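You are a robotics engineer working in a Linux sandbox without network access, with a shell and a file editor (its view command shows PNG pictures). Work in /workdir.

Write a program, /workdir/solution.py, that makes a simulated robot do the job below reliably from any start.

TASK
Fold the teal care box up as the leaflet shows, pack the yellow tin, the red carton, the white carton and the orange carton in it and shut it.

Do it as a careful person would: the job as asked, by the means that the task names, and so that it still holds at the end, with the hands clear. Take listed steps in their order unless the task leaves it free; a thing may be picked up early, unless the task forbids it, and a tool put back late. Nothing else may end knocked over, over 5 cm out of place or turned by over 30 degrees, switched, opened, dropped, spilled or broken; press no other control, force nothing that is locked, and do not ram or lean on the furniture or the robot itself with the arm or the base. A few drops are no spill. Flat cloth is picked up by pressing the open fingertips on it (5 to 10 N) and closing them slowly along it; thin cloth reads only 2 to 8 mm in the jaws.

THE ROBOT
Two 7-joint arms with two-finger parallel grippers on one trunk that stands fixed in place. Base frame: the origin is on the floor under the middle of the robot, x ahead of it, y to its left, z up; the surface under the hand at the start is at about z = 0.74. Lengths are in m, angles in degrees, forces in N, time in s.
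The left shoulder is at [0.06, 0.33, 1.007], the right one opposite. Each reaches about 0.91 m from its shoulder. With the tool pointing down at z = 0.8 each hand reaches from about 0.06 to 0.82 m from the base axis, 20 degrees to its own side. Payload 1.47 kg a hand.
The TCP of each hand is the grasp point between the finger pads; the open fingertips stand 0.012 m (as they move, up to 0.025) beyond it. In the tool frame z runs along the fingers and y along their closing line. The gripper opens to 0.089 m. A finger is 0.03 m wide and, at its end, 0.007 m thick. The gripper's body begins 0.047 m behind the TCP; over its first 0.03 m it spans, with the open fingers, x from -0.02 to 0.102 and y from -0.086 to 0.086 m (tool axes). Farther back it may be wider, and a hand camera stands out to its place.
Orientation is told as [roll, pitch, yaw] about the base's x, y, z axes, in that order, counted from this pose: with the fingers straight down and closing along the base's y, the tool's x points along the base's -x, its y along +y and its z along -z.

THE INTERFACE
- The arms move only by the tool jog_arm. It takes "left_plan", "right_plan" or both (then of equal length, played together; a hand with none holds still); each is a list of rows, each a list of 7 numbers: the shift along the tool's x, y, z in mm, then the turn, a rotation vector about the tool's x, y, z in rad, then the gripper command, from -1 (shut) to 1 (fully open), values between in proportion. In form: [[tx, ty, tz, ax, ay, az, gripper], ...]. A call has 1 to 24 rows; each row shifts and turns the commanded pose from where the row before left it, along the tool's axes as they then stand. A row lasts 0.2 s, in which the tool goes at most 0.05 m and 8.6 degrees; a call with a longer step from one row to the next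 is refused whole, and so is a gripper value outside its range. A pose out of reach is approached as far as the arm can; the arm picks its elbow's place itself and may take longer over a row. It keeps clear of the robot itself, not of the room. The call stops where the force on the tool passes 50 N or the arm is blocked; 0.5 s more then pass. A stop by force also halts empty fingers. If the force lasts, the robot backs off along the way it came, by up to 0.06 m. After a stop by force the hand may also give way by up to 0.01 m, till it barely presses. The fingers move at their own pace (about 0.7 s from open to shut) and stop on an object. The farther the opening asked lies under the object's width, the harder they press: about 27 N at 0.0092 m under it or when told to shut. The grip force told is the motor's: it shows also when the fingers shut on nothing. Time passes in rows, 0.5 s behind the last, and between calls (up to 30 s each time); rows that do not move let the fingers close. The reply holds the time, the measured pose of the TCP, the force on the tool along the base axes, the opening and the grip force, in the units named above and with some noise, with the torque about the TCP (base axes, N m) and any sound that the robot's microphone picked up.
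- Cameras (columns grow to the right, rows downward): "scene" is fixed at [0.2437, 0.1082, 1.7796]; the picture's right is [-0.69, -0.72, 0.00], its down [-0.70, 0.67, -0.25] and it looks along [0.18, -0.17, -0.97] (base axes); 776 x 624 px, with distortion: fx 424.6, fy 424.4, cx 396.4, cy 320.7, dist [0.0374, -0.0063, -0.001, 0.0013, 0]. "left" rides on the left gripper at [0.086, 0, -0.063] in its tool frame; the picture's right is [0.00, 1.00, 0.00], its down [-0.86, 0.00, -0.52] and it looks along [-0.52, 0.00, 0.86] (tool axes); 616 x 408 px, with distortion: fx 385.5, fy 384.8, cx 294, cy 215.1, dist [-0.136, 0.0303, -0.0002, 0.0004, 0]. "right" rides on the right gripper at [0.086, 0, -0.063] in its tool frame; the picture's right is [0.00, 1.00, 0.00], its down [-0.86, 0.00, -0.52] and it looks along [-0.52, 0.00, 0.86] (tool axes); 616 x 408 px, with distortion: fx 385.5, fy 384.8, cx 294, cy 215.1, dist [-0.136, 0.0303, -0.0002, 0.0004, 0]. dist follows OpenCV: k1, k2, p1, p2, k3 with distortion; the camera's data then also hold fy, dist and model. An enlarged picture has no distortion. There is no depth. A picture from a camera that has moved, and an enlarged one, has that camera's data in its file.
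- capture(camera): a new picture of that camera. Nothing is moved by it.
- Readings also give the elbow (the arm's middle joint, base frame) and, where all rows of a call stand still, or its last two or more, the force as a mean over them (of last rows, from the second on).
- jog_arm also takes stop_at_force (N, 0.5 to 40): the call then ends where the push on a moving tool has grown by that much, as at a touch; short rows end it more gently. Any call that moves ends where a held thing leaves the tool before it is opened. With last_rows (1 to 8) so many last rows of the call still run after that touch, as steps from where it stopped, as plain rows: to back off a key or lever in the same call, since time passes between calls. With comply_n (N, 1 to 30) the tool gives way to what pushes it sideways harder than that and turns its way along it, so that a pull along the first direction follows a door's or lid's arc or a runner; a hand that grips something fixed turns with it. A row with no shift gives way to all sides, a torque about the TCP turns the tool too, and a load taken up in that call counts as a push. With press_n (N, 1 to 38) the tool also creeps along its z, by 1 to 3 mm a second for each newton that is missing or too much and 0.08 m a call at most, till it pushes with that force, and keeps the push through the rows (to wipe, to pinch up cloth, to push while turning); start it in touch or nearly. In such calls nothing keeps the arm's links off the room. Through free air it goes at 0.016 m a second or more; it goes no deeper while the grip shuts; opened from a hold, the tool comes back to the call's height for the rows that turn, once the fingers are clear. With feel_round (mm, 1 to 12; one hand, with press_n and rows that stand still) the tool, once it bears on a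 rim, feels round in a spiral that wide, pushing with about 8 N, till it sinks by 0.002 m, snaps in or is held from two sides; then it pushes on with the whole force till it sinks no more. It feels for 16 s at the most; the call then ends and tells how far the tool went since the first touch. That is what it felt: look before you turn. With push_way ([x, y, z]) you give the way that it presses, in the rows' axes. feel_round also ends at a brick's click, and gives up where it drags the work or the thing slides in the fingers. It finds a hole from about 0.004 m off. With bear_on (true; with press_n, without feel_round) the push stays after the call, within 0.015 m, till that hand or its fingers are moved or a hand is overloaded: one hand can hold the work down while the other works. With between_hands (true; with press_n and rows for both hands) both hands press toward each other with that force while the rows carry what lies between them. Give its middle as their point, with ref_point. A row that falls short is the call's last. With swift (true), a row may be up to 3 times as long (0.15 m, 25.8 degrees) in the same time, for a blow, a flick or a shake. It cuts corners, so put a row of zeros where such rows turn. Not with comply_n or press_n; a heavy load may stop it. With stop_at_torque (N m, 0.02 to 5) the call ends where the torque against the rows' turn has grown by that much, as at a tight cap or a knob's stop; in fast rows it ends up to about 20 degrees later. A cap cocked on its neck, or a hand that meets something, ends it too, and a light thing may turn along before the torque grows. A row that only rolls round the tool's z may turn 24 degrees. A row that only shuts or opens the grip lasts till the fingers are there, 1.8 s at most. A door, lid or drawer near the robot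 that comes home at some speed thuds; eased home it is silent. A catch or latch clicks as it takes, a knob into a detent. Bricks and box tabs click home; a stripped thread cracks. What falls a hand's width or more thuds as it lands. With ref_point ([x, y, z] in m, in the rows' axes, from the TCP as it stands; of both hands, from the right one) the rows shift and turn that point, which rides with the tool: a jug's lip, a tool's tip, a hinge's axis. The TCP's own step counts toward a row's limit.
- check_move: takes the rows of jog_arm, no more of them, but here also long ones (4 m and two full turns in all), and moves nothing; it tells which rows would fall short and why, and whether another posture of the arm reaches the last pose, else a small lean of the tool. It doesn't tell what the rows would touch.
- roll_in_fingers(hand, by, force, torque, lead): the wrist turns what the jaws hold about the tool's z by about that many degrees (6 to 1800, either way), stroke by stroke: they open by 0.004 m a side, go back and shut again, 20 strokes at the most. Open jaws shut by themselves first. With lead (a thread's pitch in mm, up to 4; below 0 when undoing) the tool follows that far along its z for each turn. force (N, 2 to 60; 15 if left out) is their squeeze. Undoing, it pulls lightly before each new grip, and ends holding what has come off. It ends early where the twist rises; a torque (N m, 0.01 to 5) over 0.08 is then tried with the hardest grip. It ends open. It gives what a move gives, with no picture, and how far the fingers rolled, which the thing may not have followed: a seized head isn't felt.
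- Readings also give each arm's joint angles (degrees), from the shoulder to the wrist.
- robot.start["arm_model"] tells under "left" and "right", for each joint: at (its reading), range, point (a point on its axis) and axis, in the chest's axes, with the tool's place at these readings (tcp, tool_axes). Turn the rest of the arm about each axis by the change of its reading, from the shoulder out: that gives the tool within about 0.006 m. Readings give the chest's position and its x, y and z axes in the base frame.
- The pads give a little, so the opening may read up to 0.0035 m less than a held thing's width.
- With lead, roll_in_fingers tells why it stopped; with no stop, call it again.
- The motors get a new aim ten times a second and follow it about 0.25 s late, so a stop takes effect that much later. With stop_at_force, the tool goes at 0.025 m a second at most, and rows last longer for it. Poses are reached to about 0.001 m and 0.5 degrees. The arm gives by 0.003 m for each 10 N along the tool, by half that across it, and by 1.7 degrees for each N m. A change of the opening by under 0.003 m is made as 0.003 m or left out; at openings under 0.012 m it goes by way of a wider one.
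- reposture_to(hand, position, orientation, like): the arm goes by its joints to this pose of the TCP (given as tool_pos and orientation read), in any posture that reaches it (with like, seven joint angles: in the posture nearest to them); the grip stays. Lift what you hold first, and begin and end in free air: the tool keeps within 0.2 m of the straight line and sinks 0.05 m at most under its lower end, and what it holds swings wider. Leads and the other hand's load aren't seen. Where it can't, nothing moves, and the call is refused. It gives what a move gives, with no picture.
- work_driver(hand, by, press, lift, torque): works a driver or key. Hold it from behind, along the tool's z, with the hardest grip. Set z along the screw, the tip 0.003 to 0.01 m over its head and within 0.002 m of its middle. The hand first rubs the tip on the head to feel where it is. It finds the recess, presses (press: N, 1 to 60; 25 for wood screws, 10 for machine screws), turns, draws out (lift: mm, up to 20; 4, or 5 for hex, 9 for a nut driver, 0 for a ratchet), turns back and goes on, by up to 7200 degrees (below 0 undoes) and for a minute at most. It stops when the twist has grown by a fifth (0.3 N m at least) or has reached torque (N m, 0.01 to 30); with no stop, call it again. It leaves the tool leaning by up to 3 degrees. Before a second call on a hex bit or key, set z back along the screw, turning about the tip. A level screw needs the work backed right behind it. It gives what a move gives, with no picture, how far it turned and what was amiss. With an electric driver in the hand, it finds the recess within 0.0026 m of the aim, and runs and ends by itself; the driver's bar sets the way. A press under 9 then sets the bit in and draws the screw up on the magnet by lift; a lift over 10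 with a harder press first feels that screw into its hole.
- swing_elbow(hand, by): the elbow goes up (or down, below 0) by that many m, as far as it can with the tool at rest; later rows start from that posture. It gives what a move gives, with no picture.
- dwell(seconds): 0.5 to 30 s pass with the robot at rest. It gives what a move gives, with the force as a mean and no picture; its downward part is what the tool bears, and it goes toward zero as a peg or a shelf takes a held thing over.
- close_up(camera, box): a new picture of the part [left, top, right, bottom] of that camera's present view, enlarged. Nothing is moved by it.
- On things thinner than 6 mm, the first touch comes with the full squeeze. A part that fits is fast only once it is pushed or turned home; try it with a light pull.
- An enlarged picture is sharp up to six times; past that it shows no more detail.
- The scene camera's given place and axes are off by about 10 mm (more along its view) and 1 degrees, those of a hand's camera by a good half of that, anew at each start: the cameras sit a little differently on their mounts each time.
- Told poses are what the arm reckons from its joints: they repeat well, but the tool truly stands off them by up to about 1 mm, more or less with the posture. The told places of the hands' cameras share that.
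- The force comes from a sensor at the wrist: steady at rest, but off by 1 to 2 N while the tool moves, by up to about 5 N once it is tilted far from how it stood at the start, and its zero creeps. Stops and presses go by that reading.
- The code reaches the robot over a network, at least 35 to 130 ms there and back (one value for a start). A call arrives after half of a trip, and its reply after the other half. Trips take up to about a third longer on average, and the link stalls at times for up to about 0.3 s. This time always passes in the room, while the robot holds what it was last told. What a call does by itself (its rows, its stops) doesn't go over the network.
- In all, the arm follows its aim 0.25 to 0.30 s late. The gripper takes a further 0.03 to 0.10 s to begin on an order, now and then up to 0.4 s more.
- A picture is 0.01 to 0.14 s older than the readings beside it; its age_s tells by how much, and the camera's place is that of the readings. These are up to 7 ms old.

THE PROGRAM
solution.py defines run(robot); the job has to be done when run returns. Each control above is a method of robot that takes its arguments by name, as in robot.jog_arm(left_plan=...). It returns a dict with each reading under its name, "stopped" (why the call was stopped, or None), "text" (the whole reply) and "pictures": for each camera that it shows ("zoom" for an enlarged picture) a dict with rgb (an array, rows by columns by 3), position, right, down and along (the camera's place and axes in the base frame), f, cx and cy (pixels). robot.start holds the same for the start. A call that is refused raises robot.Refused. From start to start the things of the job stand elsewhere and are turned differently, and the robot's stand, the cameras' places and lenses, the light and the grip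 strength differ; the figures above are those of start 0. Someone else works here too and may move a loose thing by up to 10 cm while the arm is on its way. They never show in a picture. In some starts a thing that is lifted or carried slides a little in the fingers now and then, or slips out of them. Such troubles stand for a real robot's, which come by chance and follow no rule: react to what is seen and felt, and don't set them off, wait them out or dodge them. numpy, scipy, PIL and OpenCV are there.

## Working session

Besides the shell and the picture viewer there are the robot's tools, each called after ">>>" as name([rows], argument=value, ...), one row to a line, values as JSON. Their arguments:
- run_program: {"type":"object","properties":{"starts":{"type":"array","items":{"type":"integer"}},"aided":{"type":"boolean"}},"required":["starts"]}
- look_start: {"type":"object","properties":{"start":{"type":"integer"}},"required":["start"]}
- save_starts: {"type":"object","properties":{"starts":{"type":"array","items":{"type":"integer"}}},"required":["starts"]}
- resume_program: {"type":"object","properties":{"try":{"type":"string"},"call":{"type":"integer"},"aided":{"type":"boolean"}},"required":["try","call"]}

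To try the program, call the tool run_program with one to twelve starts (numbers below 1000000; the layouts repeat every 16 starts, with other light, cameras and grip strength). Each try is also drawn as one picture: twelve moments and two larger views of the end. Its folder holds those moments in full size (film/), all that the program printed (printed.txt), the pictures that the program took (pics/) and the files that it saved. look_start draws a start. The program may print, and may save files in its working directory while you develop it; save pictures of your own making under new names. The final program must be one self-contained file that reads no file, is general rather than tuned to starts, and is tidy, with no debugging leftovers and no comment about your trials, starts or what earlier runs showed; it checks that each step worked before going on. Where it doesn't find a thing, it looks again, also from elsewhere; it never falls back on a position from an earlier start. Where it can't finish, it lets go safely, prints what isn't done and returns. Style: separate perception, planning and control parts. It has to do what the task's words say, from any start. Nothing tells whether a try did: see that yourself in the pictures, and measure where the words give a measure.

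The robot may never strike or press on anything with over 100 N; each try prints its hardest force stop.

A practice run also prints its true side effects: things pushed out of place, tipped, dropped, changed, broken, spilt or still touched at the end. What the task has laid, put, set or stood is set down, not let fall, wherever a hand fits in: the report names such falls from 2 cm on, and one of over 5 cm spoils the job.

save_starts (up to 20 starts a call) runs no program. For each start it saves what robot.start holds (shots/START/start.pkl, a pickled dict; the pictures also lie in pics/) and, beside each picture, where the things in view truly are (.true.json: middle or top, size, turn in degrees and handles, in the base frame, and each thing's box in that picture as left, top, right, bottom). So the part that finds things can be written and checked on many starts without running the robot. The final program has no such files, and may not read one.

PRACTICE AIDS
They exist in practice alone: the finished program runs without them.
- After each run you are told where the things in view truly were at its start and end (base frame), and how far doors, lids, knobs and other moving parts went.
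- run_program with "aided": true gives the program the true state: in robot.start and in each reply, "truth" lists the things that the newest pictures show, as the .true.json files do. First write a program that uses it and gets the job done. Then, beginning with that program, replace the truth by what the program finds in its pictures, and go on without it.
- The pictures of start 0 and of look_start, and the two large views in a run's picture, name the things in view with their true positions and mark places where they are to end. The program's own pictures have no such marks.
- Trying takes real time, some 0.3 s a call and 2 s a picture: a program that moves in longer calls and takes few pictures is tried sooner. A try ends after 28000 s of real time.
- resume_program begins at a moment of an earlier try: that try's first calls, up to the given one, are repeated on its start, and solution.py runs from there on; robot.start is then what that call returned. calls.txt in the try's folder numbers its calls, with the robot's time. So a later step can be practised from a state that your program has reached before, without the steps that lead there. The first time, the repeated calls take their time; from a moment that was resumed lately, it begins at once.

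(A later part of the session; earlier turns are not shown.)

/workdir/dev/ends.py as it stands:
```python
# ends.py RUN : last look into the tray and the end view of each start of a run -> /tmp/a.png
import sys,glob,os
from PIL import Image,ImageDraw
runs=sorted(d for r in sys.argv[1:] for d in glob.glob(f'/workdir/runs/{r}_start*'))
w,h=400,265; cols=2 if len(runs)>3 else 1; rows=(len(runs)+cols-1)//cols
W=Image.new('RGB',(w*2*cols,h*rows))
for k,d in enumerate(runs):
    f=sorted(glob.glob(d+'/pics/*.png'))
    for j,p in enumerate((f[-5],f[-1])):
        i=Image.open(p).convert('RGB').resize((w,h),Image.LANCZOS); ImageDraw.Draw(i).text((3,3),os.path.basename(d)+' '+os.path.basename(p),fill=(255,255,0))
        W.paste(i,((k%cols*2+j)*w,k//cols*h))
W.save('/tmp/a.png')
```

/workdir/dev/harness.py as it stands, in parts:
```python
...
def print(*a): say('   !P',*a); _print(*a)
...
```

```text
truly, at the start (base frame, m): teal care box middle [0.525, -0.103, 0.741], turned 43.0 degrees; yellow tin middle [0.673, 0.362, 0.75], turned -144.0 degrees; teal care box inside top [0.524, -0.102, 0.743], turned 43.0 degrees; red carton middle [0.588, 0.188, 0.75], turned 174.0 degrees; white carton middle [0.685, -0.463, 0.749], turned 23.0 degrees; orange carton middle [0.547, -0.414, 0.75], turned -178.0 degrees; teal care box left front ear middle [0.506, -0.269, 0.741], turned to -0.0 degrees (shut 90.0, open 0.0); teal care box right lid wing middle [0.464, 0.131, 0.741], turned to 0.0 degrees (shut 90.0, open 0.0); teal care box lid middle [0.381, 0.049, 0.741], turned to -0.0 degrees (shut 90.0, open 0.0); teal care box right back ear middle [0.544, 0.062, 0.741], turned to 0.0 degrees (shut 90.0, open 0.0); teal care box back wall middle [0.451, -0.025, 0.741],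 turned to -0.0 degrees (shut 90.0, open 0.0); teal care box lid flap middle [0.314, 0.12, 0.741], turned to 0.0 degrees (shut 90.0, open 0.0); teal care box left side middle [0.432, -0.191, 0.741], turned to 0.0 degrees (shut 90.0, open 0.0); teal care box inner wall middle [0.638, -0.223, 0.741], turned to -0.0 degrees (shut 90.0, open 0.0); teal care box wall top middle [0.618, -0.202, 0.741], turned to -0.0 degrees (shut 90.0, open 0.0); teal care box front wall middle [0.599, -0.181, 0.741], turned to -0.0 degrees (shut 90.0, open 0.0)
truly, at the end (base frame, m): teal care box middle [0.474, -0.096, 0.741], turned 1.0 degrees; teal care box wall top middle [0.475, -0.174, 0.793], turned to 86.7 degrees (shut 90.0, open 0.0); teal care box front wall middle [0.475, -0.177, 0.767], turned to 89.5 degrees (shut 90.0, open 0.0); teal care box inner wall middle [0.475, -0.171, 0.768], turned to 93.7 degrees (shut 90.0, open 0.0); teal care box lid flap middle [0.475, -0.166, 0.77], turned to 85.3 degrees (shut 90.0, open 0.0); teal care box lid middle [0.474, -0.088, 0.792], turned to 93.0 degrees (shut 90.0, open 0.0); teal care box back wall middle [0.473, -0.013, 0.767], turned to 87.6 degrees (shut 90.0, open 0.0); teal care box right lid wing middle [0.57, -0.09, 0.772], turned to 91.4 degrees (shut 90.0, open 0.0); teal care box left lid wing middle [0.377, -0.093, 0.772], turned to 91.3 degrees (shut 90.0, open 0.0); teal care box right side middle [0.576, -0.094, 0.767], turned to 89.4 degrees (shut 90.0, open 0.0); teal care box left side middle [0.372, -0.097, 0.767], turned to 89.4 degrees (shut 90.0, open 0.0)
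truly, parts that move: teal care box left front ear turns from 90 (shut) to 0 (open) degrees: -0 at the start, -78.9 to 148.6 on the way, 89.6 at the end; teal care box right lid wing turns from 90 (shut) to 0 (open) degrees: 0 at the start, 0 to 172 on the way, 91.4 at the end; teal care box lid turns from 90 (shut) to 0 (open) degrees: -0 at the start, -0.8 to 93 on the way, 93 at the end; teal care box right back ear turns from 90 (shut) to 0 (open) degrees: 0 at the start, -76.8 to 172 on the way, 89.6 at the end; teal care box back wall turns from 90 (shut) to 0 (open) degrees: -0 at the start, -0.1 to 90.5 on the way, 87.6 at the end; teal care box lid flap turns from 90 (shut) to 0 (open) degrees: 0 at the start, -0.1 to 102.3 on the way, 85.3 at the end; teal care box left side turns from 90 (shut) to 0 (open) degrees: 0 at the start, 0 to 161.7 on the way, 89.4 at the end; teal care box inner wall turns from 90 (shut) to 0 (open) degrees: -0 at the start, -0 to 109.5 on the way, 93.7 at the end
The box is folded, packed and shut.

start 72: the program ran to its end; ended at 499 s after 277 calls; force stops 0; side effects: none; picture: runs/084_start72/film.png
truly, at the start (base frame, m): teal care box middle [0.653, -0.052, 0.741], turned 37.0 degrees; yellow tin middle [0.666, 0.373, 0.75], turned -1.0 degrees; teal care box inside top [0.652, -0.05, 0.743], turned 37.0 degrees; red carton middle [0.699, 0.24, 0.75], turned -119.0 degrees; white carton middle [0.593, -0.441, 0.749], turned 72.0 degrees; orange carton middle [0.7, -0.377, 0.75], turned 34.0 degrees; teal care box left front ear middle [0.615, -0.214, 0.741], turned to -0.0 degrees (shut 90.0, open 0.0); teal care box left side middle [0.551, -0.128, 0.741], turned to 0.0 degrees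 (shut 90.0, open 0.0); teal care box front wall middle [0.717, -0.138, 0.741], turned to -0.0 degrees (shut 90.0, open 0.0); teal care box wall top middle [0.734, -0.161, 0.741], turned to -0.0 degrees (shut 90.0, open 0.0); teal care box inner wall middle [0.751, -0.184, 0.741], turned to -0.0 degrees (shut 90.0, open 0.0); teal care box left back ear middle [0.487, -0.042, 0.741], turned to 0.0 degrees (shut 90.0, open 0.0); teal care box back wall middle [0.588, 0.034, 0.741], turned to -0.0 degrees (shut 90.0, open 0.0); teal care box right front ear middle [0.819, -0.062, 0.741], turned to -0.0 degrees (shut 90.0, open 0.0); teal care box right side middle [0.755, 0.024, 0.741], turned to 0.0 degrees (shut 90.0, open 0.0); teal care box left lid wing middle [0.432, 0.049, 0.741], turned to 0.0 degrees (shut 90.0, open 0.0)
truly, at the end (base frame, m): teal care box wall top middle [0.571, -0.177, 0.793], turned to 89.2 degrees (shut 90.0, open 0.0); teal care box front wall middle [0.571, -0.181, 0.767], turned to 89.5 degrees (shut 90.0, open 0.0); teal care box lid flap middle [0.57, -0.17, 0.77], turned to 85.3 degrees (shut 90.0, open 0.0); teal care box inner wall middle [0.57, -0.174, 0.768], turned to 91.3 degrees (shut 90.0, open 0.0); teal care box lid middle [0.569, -0.092, 0.792], turned to 93.1 degrees (shut 90.0, open 0.0); teal care box back wall middle [0.568, -0.016, 0.767], turned to 87.6 degrees (shut 90.0, open 0.0); teal care box right lid wing middle [0.666, -0.093, 0.772], turned to 90.9 degrees (shut 90.0, open 0.0); teal care box left lid wing middle [0.472, -0.096, 0.772], turned to 89.5 degrees (shut 90.0, open 0.0); teal care box right side middle [0.671, -0.097, 0.767], turned to 89.4 degrees (shut 90.0, open 0.0); teal care box left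 side middle [0.468, -0.101, 0.767], turned to 89.4 degrees (shut 90.0, open 0.0)
truly, parts that move: teal care box left front ear turns from 90 (shut) to 0 (open) degrees: -0 at the start, -78.8 to 146.6 on the way, 89.6 at the end; teal care box left side turns from 90 (shut) to 0 (open) degrees: 0 at the start, 0 to 161.4 on the way, 89.4 at the end; teal care box front wall turns from 90 (shut) to 0 (open) degrees: -0 at the start, -0 to 90.5 on the way, 89.5 at the end; teal care box wall top turns from 90 (shut) to 0 (open) degrees: -0 at the start, -0.2 to 114.4 on the way, 89.2 at the end; teal care box inner wall turns from 90 (shut) to 0 (open) degrees: -0 at the start, -0 to 108.3 on the way, 91.3 at the end; teal care box left back ear turns from 90 (shut) to 0 (open) degrees: 0 at the start, -78.8 to 172 on the way, 89.5 at the end; teal care box back wall turns from 90 (shut) to 0 (open) degrees: -0 at the start, -0.2 to 90.5 on the way, 87.6 at the end; teal care box right front ear turns from 90 (shut) to 0 (open) degrees: -0 at the start, -76.4 to 148.8 on the way, 89.6 at the end
The box is folded, packed and shut.

start 73: the program ran to its end; ended at 553 s after 316 calls; force stops 0; side effects: none; picture: runs/084_start73/film.png
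truly, at the start (base frame, m): teal care box middle [0.392, -0.059, 0.741], turned 13.0 degrees; yellow tin middle [0.447, 0.395, 0.75], turned 1.0 degrees; teal care box inside top [0.391, -0.058, 0.743], turned 13.0 degrees; red carton middle [0.465, 0.306, 0.75], turned -135.0 degrees; white carton middle [0.415, -0.505, 0.749], turned 161.0 degrees; orange carton middle [0.557, -0.384, 0.75], turned -154.0 degrees; teal care box right lid wing middle [0.459, 0.174, 0.741], turned to 0.0 degrees (shut 90.0, open 0.0); leaflet middle [0.748, -0.135, 0.873], turned -78.0 degrees; teal care box inner wall middle [0.428, -0.22, 0.741], turned to -0.0 degrees (shut 90.0, open 0.0); teal care box right front ear middle [0.539, -0.136, 0.741], turned to -0.0 degrees (shut 90.0, open 0.0); teal care box lid middle [0.346, 0.145, 0.741], turned to -0.0 degrees (shut 90.0, open 0.0); teal care box wall top middle [0.421, -0.192, 0.741], turned to -0.0 degrees (shut 90.0, open 0.0); teal care box right back ear middle [0.492, 0.073, 0.741], turned to 0.0 degrees (shut 90.0, open 0.0); teal care box back wall middle [0.368, 0.045, 0.741], turned to -0.0 degrees (shut 90.0, open 0.0); teal care box front wall middle [0.415, -0.164, 0.741], turned to -0.0 degrees (shut 90.0, open 0.0); teal care box lid flap middle [0.324, 0.24, 0.741], turned to 0.0 degrees (shut 90.0, open 0.0)
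truly, at the end (base frame, m): teal care box middle [0.372, -0.052, 0.741], turned 0.0 degrees; teal care box wall top middle [0.372, -0.13, 0.793], turned to 90.5 degrees (shut 90.0, open 0.0); teal care box front wall middle [0.372, -0.134, 0.767], turned to 89.5 degrees (shut 90.0, open 0.0); teal care box lid flap middle [0.372, -0.123, 0.769], turned to 85.2 degrees (shut 90.0, open 0.0); teal care box inner wall middle [0.372, -0.127, 0.767], turned to 90.0 degrees (shut 90.0, open 0.0); teal care box lid middle [0.372, -0.045, 0.791], turned to 93.2 degrees (shut 90.0, open 0.0); teal care box back wall middle [0.372, 0.031, 0.767], turned to 87.6 degrees (shut 90.0, open 0.0); teal care box left lid wing middle [0.276, -0.048, 0.772], turned to 90.5 degrees (shut 90.0, open 0.0); teal care box right lid wing middle [0.469, -0.048, 0.772], turned to 91.0 degrees (shut 90.0, open 0.0); teal care box left side middle [0.271, -0.052, 0.767], turned to 89.4 degrees (shut 90.0, open 0.0); teal care box right side middle [0.474, -0.052, 0.767], turned to 89.4 degrees (shut 90.0, open 0.0); leaflet middle [0.748, -0.135, 0.873], turned -78.0 degrees
truly, parts that move: teal care box right lid wing turns from 90 (shut) to 0 (open) degrees: 0 at the start, 0 to 172 on the way, 91 at the end; teal care box inner wall turns from 90 (shut) to 0 (open) degrees: -0 at the start, -0 to 109.9 on the way, 90 at the end; teal care box right front ear turns from 90 (shut) to 0 (open) degrees: -0 at the start, -78 to 146.8 on the way, 89.6 at the end; teal care box lid turns from 90 (shut) to 0 (open) degrees: -0 at the start, -0.7 to 93.2 on the way, 93.2 at the end; teal care box wall top turns from 90 (shut) to 0 (open) degrees: -0 at the start, -0.2 to 112.9 on the way, 90.5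 at the end; teal care box right back ear turns from 90 (shut) to 0 (open) degrees: 0 at the start, -78 to 172 on the way, 89.5 at the end; teal care box back wall turns from 90 (shut) to 0 (open) degrees: -0 at the start, -0 to 90.5 on the way, 87.6 at the end; teal care box front wall turns from 90 (shut) to 0 (open) degrees: -0 at the start, -0.1 to 90.6 on the way, 89.5 at the end
The yellow tin slipped from the fingers.
The yellow tin slipped from the fingers.
The box is folded, packed and shut.
```

```bash
cd /workdir; cp solution.py bak/solution_084.py; python3 dev/ends.py 084; python3 - <<'E'
from PIL import Image
i=Image.open('/tmp/a.png'); i.resize((i.width*3//4,i.height*3//4),Image.LANCZOS).save('/tmp/a.png')
L=[l.split() for l in open('/workdir/runs/084_start74/calls.txt')]; t=[0]+[float(l[1]) for l in L]
print(' '.join(f"{l[0]}{l[3][0]}{t[i+1]-t[i]:.1f}" for i,l in enumerate(L) if 185<i<275))
E
```

```text
187c0.0 188j1.3 189j1.6 190j1.4 191j5.3 192j1.0 193j0.8 194r3.3 195c0.1 196c0.1 197j3.9 198j3.5 199j1.2 200j1.1 201j2.5 202c0.1 203j4.7 204c0.1 205j2.0 206j1.0 207j0.8 208j2.0 209j1.9 210j4.9 211c0.0 212j4.7 213c0.0 214j2.1 215j2.4 216j1.4 217j3.6 218j1.0 219c0.1 220c0.1 221j3.6 222j3.7 223j1.2 224j1.0 225j2.0 226c0.1 227j3.1 228j2.2 229c0.1 230j2.0 231j2.4 232j1.4 233j2.9 234j1.0 235c0.1 236c0.1 237j2.4 238j3.5 239j1.3 240j1.0 241j2.4 242c0.1 243j2.9 244c0.1 245j1.2 246j1.7 247j1.4 248j1.4 249j2.5 250c0.0 251j2.3 252c0.1 253j1.4 254j1.6 255j1.8 256j2.0 257j1.1 258c0.0 259c0.1 260j3.5 261j3.5 262j1.2 263j1.0 264j4.0 265c0.1 266j1.7 267c0.1 268j2.8 269j1.8 270j1.3 271j1.0 272c0.1 273j3.8 274j4.2 275j1.8
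```

View /tmp/a.png

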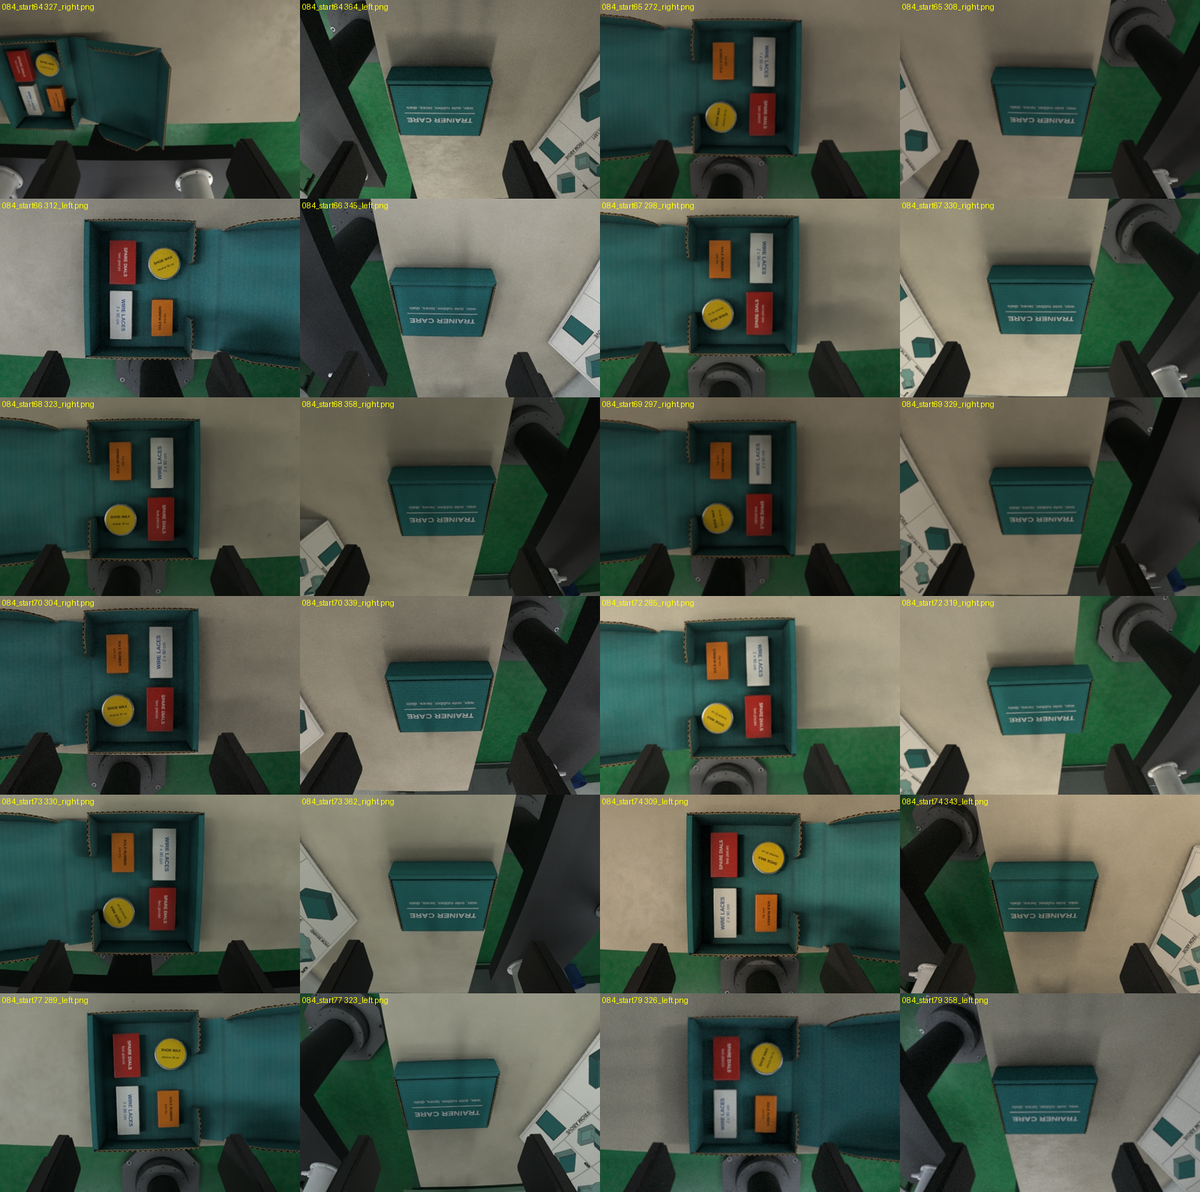

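```bash
cd /workdir; cmp solution.py bak/solution_084.py && echo same; wc -l solution.py; python3 -m py_compile solution.py && echo ok; grep -n -i -E "open\(|pickle|truth|start [0-9]|trial|debug|TODO|imwrite|savez|\.save" solution.py | head -20
```

```text
same
1708 solution.py
ok
```

```bash
cd /workdir; cat solution.py | sed -n 1,520p
```

```text
"""Fold the care box, pack it and shut it.

Parts: geometry and the box's measures, perception (Eyes), control (Arms), planning (paths in the box's frame)
and the job itself (Job). World lengths are in m; lengths in the box's frame are in mm.
"""
import re
from collections import namedtuple
from itertools import product

import cv2
import numpy as np
from scipy.optimize import least_squares
from scipy.spatial.transform import Rotation

HANDS = ("left", "right")
X, Y, UP = np.eye(3)
TOOL_DOWN = np.diag([-1.0, 1.0, -1.0])
FULL_OPEN = 88.7
TABLE_LEVEL = 0.74
TRIES = 3
OUTWARDS = {"left": Y, "right": -Y}


class Trouble(Exception):
    """A step that could not be done."""


def vec(*values):
    return np.array(values, float)


def unit(v):
    v = np.asarray(v, float)
    return v / np.linalg.norm(v)


def sind(angle):
    return np.sin(np.radians(angle))


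def cosd(angle):
    return np.cos(np.radians(angle))


def wrap(angle, period=360.0):
    return (angle + period / 2) % period - period / 2


def turn(axis, angle):
    return Rotation.from_rotvec(unit(axis) * np.radians(angle)).as_matrix()


def rotvec(matrix):
    return Rotation.from_matrix(matrix).as_rotvec()


def tool_axes(along, camera_side):
    """The tool's axes, from the way the fingers point and the side that the hand camera is on."""
    z = unit(along)
    x = unit(camera_side - z * (z @ camera_side))
    return np.column_stack([x, np.cross(z, x), z])


def leaning(towards, angle):
    """The way the fingers point when the hand, tips down, leans by that angle towards a level direction."""
    return -unit(towards) * sind(angle) - UP * cosd(angle)


def fingertip_reach(opening):
    """How far the fingertips stand beyond the TCP at an opening (mm): the fingers swing on links."""
    return np.sqrt(55.0 ** 2 - (opening / 2 - 9.0) ** 2) - 29.7


# A pose of a hand: TCP (m), tool axes, opening (mm), and the force (N) that it is to exert at a point (m).
Pose = namedtuple("Pose", "position axes opening force point", defaults=(None, None))


class BoxFrame:
    """Origin under the middle of the box's floor, y towards the lid, x away from the robot, z up, in mm.

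    The box and the robot are both symmetric, so the frame is simply mirrored when the lid lies to the right.
    """

    def __init__(self, centre, yaw):
        self.origin = vec(centre[0], centre[1], TABLE_LEVEL)
        self.yaw = wrap(yaw)
        self.side = 1.0 if abs(self.yaw) < 90 else -1.0
        self.axes = turn(UP, yaw) @ np.diag([self.side, 1.0, 1.0])

    def world(self, point):
        return self.origin + np.asarray(point, float) @ self.axes.T / 1000

    def local(self, point):
        return (np.asarray(point, float) - self.origin) @ self.axes * 1000


GROUND = BoxFrame((0, 0), 0)   # the base frame at the table's level, in mm

# The blank's measures (mm): creases, free edges and the card's half thickness.
HALF_CARD = 1.5
SIDE_CREASE, SIDE_WIDTH = 101.5, 51.0
EAR_CREASE = 78.2
END_CREASE, WALL_HEIGHT = 81.6, 51.0
LID_LENGTH = 153.0
WING_CREASE, WING_WIDTH = 97.0, 43.5
FLAP_CREASE, FLAP_WIDTH = 285.6, 43.5


# ---------------------------------------------------------------------------------------------------------------
# Perception
# ---------------------------------------------------------------------------------------------------------------
# A tint tells how much a pixel looks like a thing, from its colour as a multiple of the table's: 1 or more on
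# the thing, 0 or less elsewhere.

def teal(r, g, b):
    return np.minimum(g - r, 1.3 * b - 0.65 * (r + g)) / np.minimum(0.25, 0.42 * g + 0.03)


def yellow(r, g, b):
    return (g - 0.6 * b - 0.4 - 0.5 * np.maximum(0, r - g - 0.25)) / 0.3


def red(r, g, b):
    return np.minimum(r - g, r - 3 * g + 2 * b) / 0.3


def orange(r, g, b):
    return np.minimum(r - 1.25 * g + 0.25 * b, 2 * (g - b)) / 0.22


def white(r, g, b):
    return np.minimum((b - 0.9 * r - 0.1) / 0.13, (r - 0.5) / 0.2)


def bare(r, g, b):
    return np.minimum(2 - np.hypot(r - g, b - g) / (0.06 * g + 0.005), (0.075 * g + r - b) / 0.03)


class Shape:
    """A thing as it is looked for: its outline (mm, anticlockwise), the height of its top and its tint.

    `foot` is how far down its sides show the same tint; `shows` picks the stretches of the outline to go by, and
    `least` is the share of them that has to be seen.
    """

    def __init__(self, outline, top, tint, foot=None, period=360.0, shows=None, least=0.7):
        self.outline, self.top, self.tint, self.period = np.array(outline, float), top, tint, period
        self.foot, self.least, self.whole = top if foot is None else foot, least, shows is None
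        spacing = min(6.0, np.ptp(self.outline, axis=0).min() / 12)
        points, normals = [], []
        for begin, end in zip(self.outline, np.roll(self.outline, -1, axis=0)):
            length, way = np.linalg.norm(end - begin), unit(end - begin)
            for along in np.linspace(0, length, round(max(0, length - 1.5) / spacing) + 2)[1:-1]:
                if shows is None or shows(*(begin + way * along)):
                    points.append([*(begin + way * along), 0])
                    normals.append([way[1], -way[0], 0])
        self.points, self.normals = np.array(points), np.array(normals)


def mirrored(half):
    return half + [(-x, y) for x, y in reversed(half)]


def rectangle(length, width):
    return mirrored([(length / 2, -width / 2), (length / 2, width / 2)])


def circle(radius):
    return [(radius * cosd(angle), radius * sind(angle)) for angle in range(0, 360, 10)]


BLANK_OUTLINE = mirrored([
    (39, -188.5), (42, -191.5), (70, -191.5), (73, -188.5), (95.3, -188.5), (98.6, -137.6), (141.3, -137.6),
    (150.8, -117), (150.8, -78.2), (152.6, -78), (152.6, 78), (150.8, 78.2), (150.8, 115.8), (141.6, 136.2),
    (99, 136.2), (99, 139.4), (106.8, 141.5), (113.8, 146.1), (122.5, 155.2), (131.9, 169.7), (140.2, 186.7),
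    (140.4, 262.4), (98.4, 279.6), (98.4, 285), (92.2, 286), (80.2, 329)])

# The box at each stage, by the edges whose place is then known.
BLANK = Shape(BLANK_OUTLINE, 3, teal, shows=lambda x, y: not (abs(x) < 112 and 130 < y < 146), least=0.4)
FLAT_ENDS = Shape(BLANK_OUTLINE, 3, teal, shows=lambda x, y: y < -142 or y > 150, least=0.2)
FLAT_LID = Shape(BLANK_OUTLINE, 3, teal, shows=lambda x, y: y > 150, least=0.4)
BARE_FLAP = Shape(BLANK_OUTLINE, 3, teal, shows=lambda x, y: y > 287, least=0.8)
TRAY = Shape(mirrored([(101.5, -83.1), (101.5, 80)]), 53, teal, 1.5, shows=lambda x, y: y < 72, least=0.4)
SHUT_BOX = Shape(rectangle(196, 165), 55, teal, 1.5, least=0.5)

Item = namedtuple("Item", "name length width height shape")
RED = Item("red carton", 70, 42, 20, Shape(rectangle(70, 42), 20, red, 0, 180))
TIN = Item("yellow tin", 52, 52, 20, Shape(circle(24.5), 20, yellow, period=1))
WHITE = Item("white carton", 80, 36, 18, Shape(rectangle(80, 36), 18, white, period=180))
ORANGE = Item("orange carton", 60, 34, 20, Shape(rectangle(60, 34), 20, orange, 0, 180))
ITEMS = (RED, TIN, WHITE, ORANGE)

# Where a thing lies: the origin of its outline (m, base frame) and its turn about the vertical.
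Place = namedtuple("Place", "origin yaw")

# Points of an outline and their normals (shape's frame), the rays to the edges seen there (camera's axes), and
# whether an edge was found at all.
Edges = namedtuple("Edges", "points normals rays found")


def laid(points, place):
    """Points of a shape (mm) in the base frame."""
    return place.origin + points @ turn(UP, place.yaw).T / 1000


class Picture:
    """A hand camera's picture, its colours as multiples of the table's."""

    def __init__(self, data, hand, cast):
        self.hand = hand
        self.told = np.array(data["position"]), np.column_stack([data["right"], data["down"], data["along"]])
        self.position, self.axes = self.told
        self.lens = data["f"], data.get("fy", data["f"]), data["cx"], data["cy"], *data.get("dist", [0] * 5)
        colour = cv2.GaussianBlur(np.asarray(data["rgb"], np.float32), (0, 0), 0.8) / cast.astype(np.float32)
        pixels = colour[::4, ::4].reshape(-1, 3)
        table = pixels[(np.ptp(pixels, axis=1) < 0.08 * pixels[:, 1]) & (pixels[:, 1] > 60), 1]
        self.colour = colour / np.float32(np.median(table) if len(table) > 300 else 130)

    def mounted(self, error):
        """The camera's position and axes, given how it sits off its told place (mm and degrees, its own axes)."""
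        position, axes = self.told
        return position + axes @ error[:3] / 1000, axes @ Rotation.from_rotvec(np.radians(error[3:])).as_matrix()

    def sample(self, points):
        """The colours at a 2-d array of points in the base frame, not a number outside the picture."""
        fx, fy, cx, cy, k1, k2, p1, p2, k3 = self.lens
        local = (points - self.position) @ self.axes
        x, y = np.moveaxis(local[..., :2] / np.maximum(local[..., 2:], 1e-3), -1, 0).clip(-1.5, 1.5)
        square = x * x + y * y
        scale = 1 + square * (k1 + square * (k2 + square * k3))
        column = cx + fx * (x * scale + 2 * p1 * x * y + p2 * (square + 2 * x * x))
        row = cy + fy * (y * scale + 2 * p2 * x * y + p1 * (square + 2 * y * y))
        return cv2.remap(self.colour, np.float32(column), np.float32(row), cv2.INTER_LINEAR,
                         borderValue=(np.nan,) * 3)

    def tint(self, tint, points):
        """A tint at points, and whether they show: the robot's black fingers hide what is behind them."""
        colours = self.sample(points)
        level = tint(*np.moveaxis(colours, -1, 0))
        return level, (colours.max(axis=-1) > 0.42) | (level > 0.6) & (np.ptp(colours, axis=-1) > 0.08)

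    def edges(self, shape, place, reach):
        """Looks for a shape's outline within `reach` mm of where it is expected.

        Gives the Edges for those of its points that are in view.
        """
        normals = shape.normals @ turn(UP, place.yaw).T
        facing = ((self.position - laid(shape.points, place)) * normals).sum(axis=1) > 0
        points = shape.points + np.outer(np.where(facing, shape.foot, shape.top), UP)
        offsets = np.arange(-reach - 4, reach + 4.1, 0.5)
        lines = laid(points, place)[:, None] + normals[:, None] * offsets[:, None] / 1000
        level, shows = self.tint(shape.tint, lines)
        inside, outside = level[:, :-16], level[:, 16:]
        plausible = shows[:, :-16] & (inside > 0.45) & (outside < np.minimum(0.6 * inside, inside - 0.4))
        fall = np.nan_to_num(level[:, 5:-11] - level[:, 11:-5])
        best = np.argmax(fall * plausible * (1 - 0.4 * np.abs(offsets[8:-8]) / reach), axis=1)
        rows = np.arange(len(points))
        near = np.clip(best[:, None] + np.arange(-3, 4), 0, fall.shape[1] - 1)
        weights = np.maximum(fall[rows[:, None], near] - 0.5 * fall[rows, best][:, None], 1e-6)
        offset = (weights * offsets[8:-8][near]).sum(axis=1) / weights.sum(axis=1)
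        rays = (laid(points, place) + normals * offset[:, None] / 1000 - self.position) @ self.axes
        middle = len(offsets) // 2
        in_view = shows[:, middle - 8] & np.isfinite(level[:, middle + 8])
        found = plausible[rows, best] & (fall[rows, best] > 0.2)
        return Edges(points[in_view], shape.normals[in_view], rays[in_view], found[in_view])


def tint_map(pictures, tint, centre, half, cell, height):
    """A tint on a level square grid (x by y), 0 to 1, not a number where no picture shows it; and the grid."""
    steps = np.arange(-int(half / cell), int(half / cell) + 1) * cell
    grid = np.dstack(np.meshgrid(centre[0] + steps, centre[1] + steps, [height], indexing="ij"))
    total, count = np.zeros(grid.shape[:2]), np.zeros(grid.shape[:2])
    for picture in pictures:
        level, shows = picture.tint(tint, grid)
        total += np.where(shows, level.clip(0, 1), 0)
        count += shows
    return np.where(count > 0, total / np.maximum(count, 1), np.nan), grid


def tint_shows(pictures, tint, points):
    """Tells if a tint is seen at most of these points, or before them."""
    tints = [picture.tint(tint, points[None]) for picture in pictures]
    levels = np.concatenate([level[shows] for level, shows in tints])
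    return 2 * (levels > 0.5).sum() > len(levels)


def card_shows(pictures, points):
    return tint_shows(pictures, teal, points)


def search(pictures, shape, near, half, turn_range=360.0):
    """The best few places for a shape in a square round a place, by how its tint stands out along its outline."""
    radius = np.linalg.norm(shape.outline, axis=1).max()
    cell = float(np.clip(radius / 50, 3, 6))
    size = int((radius + 20) / cell)
    level = near.origin[2]
    tints, grid = tint_map(pictures, shape.tint, near.origin, half + size * cell / 1000, cell / 1000,
                           level + shape.top / 1000)
    tints = np.nan_to_num(tints, nan=0.4).astype(np.float32)
    span = min(turn_range, shape.period)
    scores, yaws = [], near.yaw + np.arange(-span / 2, span / 2, np.degrees(2.2 * cell / radius))
    for yaw in yaws:
        def cells(points):
            return (points[:, :2] @ turn(UP, yaw)[:2, :2].T / cell + size)[:, ::-1]

        body, band = np.zeros((2, 2 * size + 1, 2 * size + 1), np.uint8)
        cv2.fillPoly(body, [np.int32(cells(shape.outline) * 16)], 1, shift=4)
        for point in cells(shape.points).round().astype(int):
            cv2.circle(band, point.tolist(), int(28 / cell), 1, -1)
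        ring = (cv2.dilate(body, cv2.getStructuringElement(cv2.MORPH_ELLIPSE, (9, 9))) - body) * band
        body *= band
        scores.append(cv2.matchTemplate(tints, np.float32(body / body.sum() - ring / ring.sum()), cv2.TM_CCORR))
    best, turns, places = np.max(scores, axis=0), np.argmax(scores, axis=0), []
    while len(places) < 4 and best.max() > 0.25:
        i, j = np.unravel_index(np.argmax(best), best.shape)
        places.append(Place(vec(*grid[i + size, j + size, :2], level), yaws[turns[i, j]]))
        cv2.circle(best, (int(j), int(i)), int(40 / cell), 0, -1)
    return places


def misses(edges, place, position, axes):
    """How far (mm) the edges found lie outside the outline of a shape at that place."""
    points, normals, rays, _ = edges
    points, rays = laid(points, place), rays @ axes.T
    seen = position + rays * ((points[:, 2] - position[2]) / rays[:, 2])[:, None]
    return ((seen - points) * (normals @ turn(UP, place.yaw).T)).sum(axis=1) * 1000


def shifted(place, by):
    return Place(place.origin + vec(by[0], by[1], 0) / 1000, place.yaw + by[2])


def fit(pictures, shape, place, least=None):
    """Fits a shape's outline to the pictures, beginning at a place. Gives None unless they bear it out."""
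    for reach in (14, 7, 3):
        edges = [picture.edges(shape, place, reach) for picture in pictures]
        found = np.concatenate([e.found for e in edges])

        def residuals(by):
            gaps = [misses(e, shifted(place, by), p.position, p.axes) for p, e in zip(pictures, edges)]
            return np.r_[np.concatenate(gaps) * found, by * vec(0.02, 0.02, 0.02 if shape.period > 1 else 10)]

        result = least_squares(residuals, np.zeros(3), loss="cauchy", f_scale=reach / 4, max_nfev=15)
        place = shifted(place, result.x)
    good = found & (np.abs(result.fun[:-3]) < 2.0)
    normals = np.concatenate([e.normals for e in edges])[good, :2]
    covered = len(np.unique(np.concatenate([e.points for e in edges])[good, :2], axis=0))
    firm = np.linalg.eigvalsh(normals.T @ normals)[0] > 4 and good.sum() > 0.5 * len(good)
    filled = not shape.whole or tint_shows(pictures, shape.tint, laid(shape.points * 0.7 + UP * shape.top, place))
    return place if firm and filled and covered >= (least or shape.least) * len(shape.points) else None


def locate(pictures, shape, near, half=0.16, turn_range=360.0):
    """Where a shape lies: where it was expected, or else anywhere in a square round there. None if it does not show."""
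    place = fit(pictures, shape, near)
    if place is None:
        fits = (fit(pictures, shape, guess) for guess in search(pictures, shape, near, half, turn_range))
        place = next(filter(None, fits), None)
    return place


def calibrate(pictures, place):
    """Finds how the hand cameras truly sit, from pictures of the flat blank out of several directions."""
    errors = np.zeros((len(HANDS), 6))
    for reach in (20, 12, 6, 3, 3):
        edges = [picture.edges(BLANK, place, reach) for picture in pictures]

        def residuals(values):
            mounts = dict(zip(HANDS, values[3:].reshape(-1, 6)))
            gaps = [misses(e, shifted(place, values), *p.mounted(mounts[p.hand])) * e.found
                    for p, e in zip(pictures, edges)]
            return np.r_[np.concatenate(gaps), values[3:] * np.tile([0.3] * 3 + [3.0] * 3, len(HANDS)) * reach / 12]

        result = least_squares(residuals, np.r_[0, 0, 0, errors.ravel()], loss="cauchy", f_scale=reach / 3, max_nfev=12)
        place, errors = shifted(place, result.x), result.x[3:].reshape(-1, 6)
        for picture in pictures:
            picture.position, picture.axes = picture.mounted(errors[HANDS.index(picture.hand)])
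    return place, dict(zip(HANDS, errors))


def colour_cast(images):
    """The table's colour as a camera shows it, green being 1: the commonest light, nearly grey colour."""
    small = [cv2.resize(np.float32(image), None, fx=0.2, fy=0.2, interpolation=cv2.INTER_AREA) for image in images]
    pixels = np.concatenate(small).reshape(-1, 3)
    ratios = pixels[pixels[:, 1] > 60]
    ratios = ratios / ratios[:, 1:2]
    cast = vec(1.05, 1.0, 0.87)
    for tolerance in (0.3, 0.15, 0.06):
        cast = np.median(ratios[np.abs(ratios - cast).max(axis=1) < tolerance], axis=0)
    return cast


class Table:
    """The table's front edge, where there is room on it, and where something tall stands."""

    CELL = 0.004

    def __init__(self, pictures, things):
        tints, self.grid = tint_map(pictures, bare, (0.5, 0.0), 0.8, self.CELL, TABLE_LEVEL)
        x = self.grid[..., 0]
        rise = np.nansum(tints[2:] - tints[:-2], axis=1) * (x[1:-1, 0] < 0.65)
        rows = np.argmax(rise) + np.arange(-2, 3)
        self.edge = np.average(x[rows + 1, 0], weights=np.maximum(rise[rows], 0))
        known = np.zeros(x.shape, np.uint8)
        for shape, place in things:
            corners = self.cells(laid(np.c_[shape.outline, np.zeros(len(shape.outline))], place))
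            cv2.fillPoly(known, [np.int32(corners[:, ::-1])], 1)
        free = (np.nan_to_num(tints) > 0.35) | (cv2.dilate(known, np.ones((11, 11))) > 0)
        other = cv2.morphologyEx(np.uint8(~free), cv2.MORPH_OPEN, np.ones((5, 5))) > 0
        self.room_map = self.distances(other | (x < self.edge))
        work_area = (x > self.edge + 0.1) & (np.abs(self.grid[..., 1]) < 0.48)
        self.tall_map = self.distances(other & ~np.isnan(tints) & work_area)

    def distances(self, marked):
        return cv2.distanceTransform(np.uint8(~marked), cv2.DIST_L2, 5) * self.CELL * 1000

    def cells(self, points):
        return ((points[:, :2] - self.grid[0, 0, :2]) / self.CELL).round().astype(int).clip(0, len(self.grid) - 1)

    def room(self, points):
        """How far (mm) the bare table goes on round each point."""
        return self.room_map[tuple(self.cells(points).T)]

    def clearance(self, points):
        """How far (mm) each point is from what stands on the table besides the things of the job."""
        return self.tall_map[tuple(self.cells(points).T)]


class Eyes:
    """The hand cameras, with what has been learnt about their colours and their mounts."""

    def __init__(self, arms):
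        self.arms = arms
        self.casts = {}
        self.errors = {hand: np.zeros(6) for hand in HANDS}

    def shoot(self, hands):
        return [(hand, self.arms.call("capture", camera=hand)["pictures"][hand]) for hand in hands]

    def develop(self, shots):
        pictures = []
        for hand, data in shots:
            if hand not in self.casts:
                self.casts[hand] = colour_cast([other["rgb"] for name, other in shots if name == hand])
            picture = Picture(data, hand, self.casts[hand])
            picture.position, picture.axes = picture.mounted(self.errors[hand])
            pictures.append(picture)
        return pictures

    def take(self, hands):
        return self.develop(self.shoot(hands))

    def learn(self, pictures):
        """Finds the flat blank anywhere on the table and calibrates the cameras on it."""
        for guess in search(pictures, BLANK, Place(vec(0.55, 0, TABLE_LEVEL), 0.0), 0.4):
            place, errors = calibrate(pictures, guess)
            if fit(pictures, BLANK, place):
                self.errors = errors
                return place
            for picture in pictures:
                picture.position, picture.axes = picture.told
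        return None


# ---------------------------------------------------------------------------------------------------------------
# Control
# ---------------------------------------------------------------------------------------------------------------

class Kinematics:
    """One arm's chain: places of its joints, inverse kinematics and how it gives under load."""

    JOINT_STIFFNESS = vec(1000, 1050, 850, 850, 800, 650, 650)   # N m / rad
    TOOL_GIVE = vec(0.15, 0.15, 0.3) / 1000   # m / N
    TOOL_TWIST = np.radians(1.7)   # rad / (N m)

    def __init__(self, start, hand):
        model = start["arm_model"][hand]
        chest, axes = np.array(start["chest position"]), np.array(start["chest axes"]).T
        self.zero = np.radians(model["at"])
        self.limits = np.radians(model["range"])
        self.points = np.array(model["point"]) @ axes.T + chest
        self.axes = np.array([unit(axes @ a) for a in model["axis"]])
        self.tcp = axes @ np.array(model["tcp"]) + chest
        self.tool = Rotation.from_matrix(axes @ np.array(model["tool_axes"]).T).as_matrix()
        self.skew = [np.cross(np.eye(3), a) for a in self.axes]

    def forward(self, joints):
        """TCP, tool axes, a point on each joint's axis and the Jacobian."""
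        rot, shift, points, axes = np.eye(3), np.zeros(3), [], []
        for angle, point, axis, skew in zip(joints - self.zero, self.points, self.axes, self.skew):
            step = np.eye(3) + np.sin(angle) * skew + (1 - np.cos(angle)) * skew @ skew
            points.append(rot @ point + shift)
            axes.append(rot @ axis)
            shift = shift + rot @ (point - step @ point)
            rot = rot @ step
        tcp, points, axes = rot @ self.tcp + shift, np.array(points), np.array(axes)
        return tcp, rot @ self.tool, points, np.vstack([np.cross(axes, tcp - points).T, axes.T])

    def inverse(self, pose, seed, steps=40, swivel=True):
        """The joint angles for a pose, near the seed, and the distance that is left.

        Without `swivel` the upper arm is kept from turning about itself.
        """
        joints, weights = np.array(seed, float), vec(1, 1, 1, 0.3, 0.3, 0.3)
        for _ in range(steps):
            tcp, axes, _, jacobian = self.forward(joints)
            error = np.r_[pose.position - tcp, rotvec(pose.axes @ axes.T)] * weights
            miss = np.linalg.norm(error)
            if miss < 5e-4:
                break
            jacobian = jacobian * weights[:, None] * vec(1, 1, swivel, 1, 1, 1, 1)
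            joints += jacobian.T @ np.linalg.solve(jacobian @ jacobian.T + 3e-4 * np.eye(6), error * min(1, 0.1 / miss))
            joints = np.clip(joints, *self.limits.T)
        return joints, miss

    def aim(self, pose, joints):
        """What to ask of the springy arm so that it stands in the pose while exerting the pose's force."""
        if pose.force is None:
            return pose
        jacobian = self.forward(self.inverse(pose, joints, 6)[0])[3]
```

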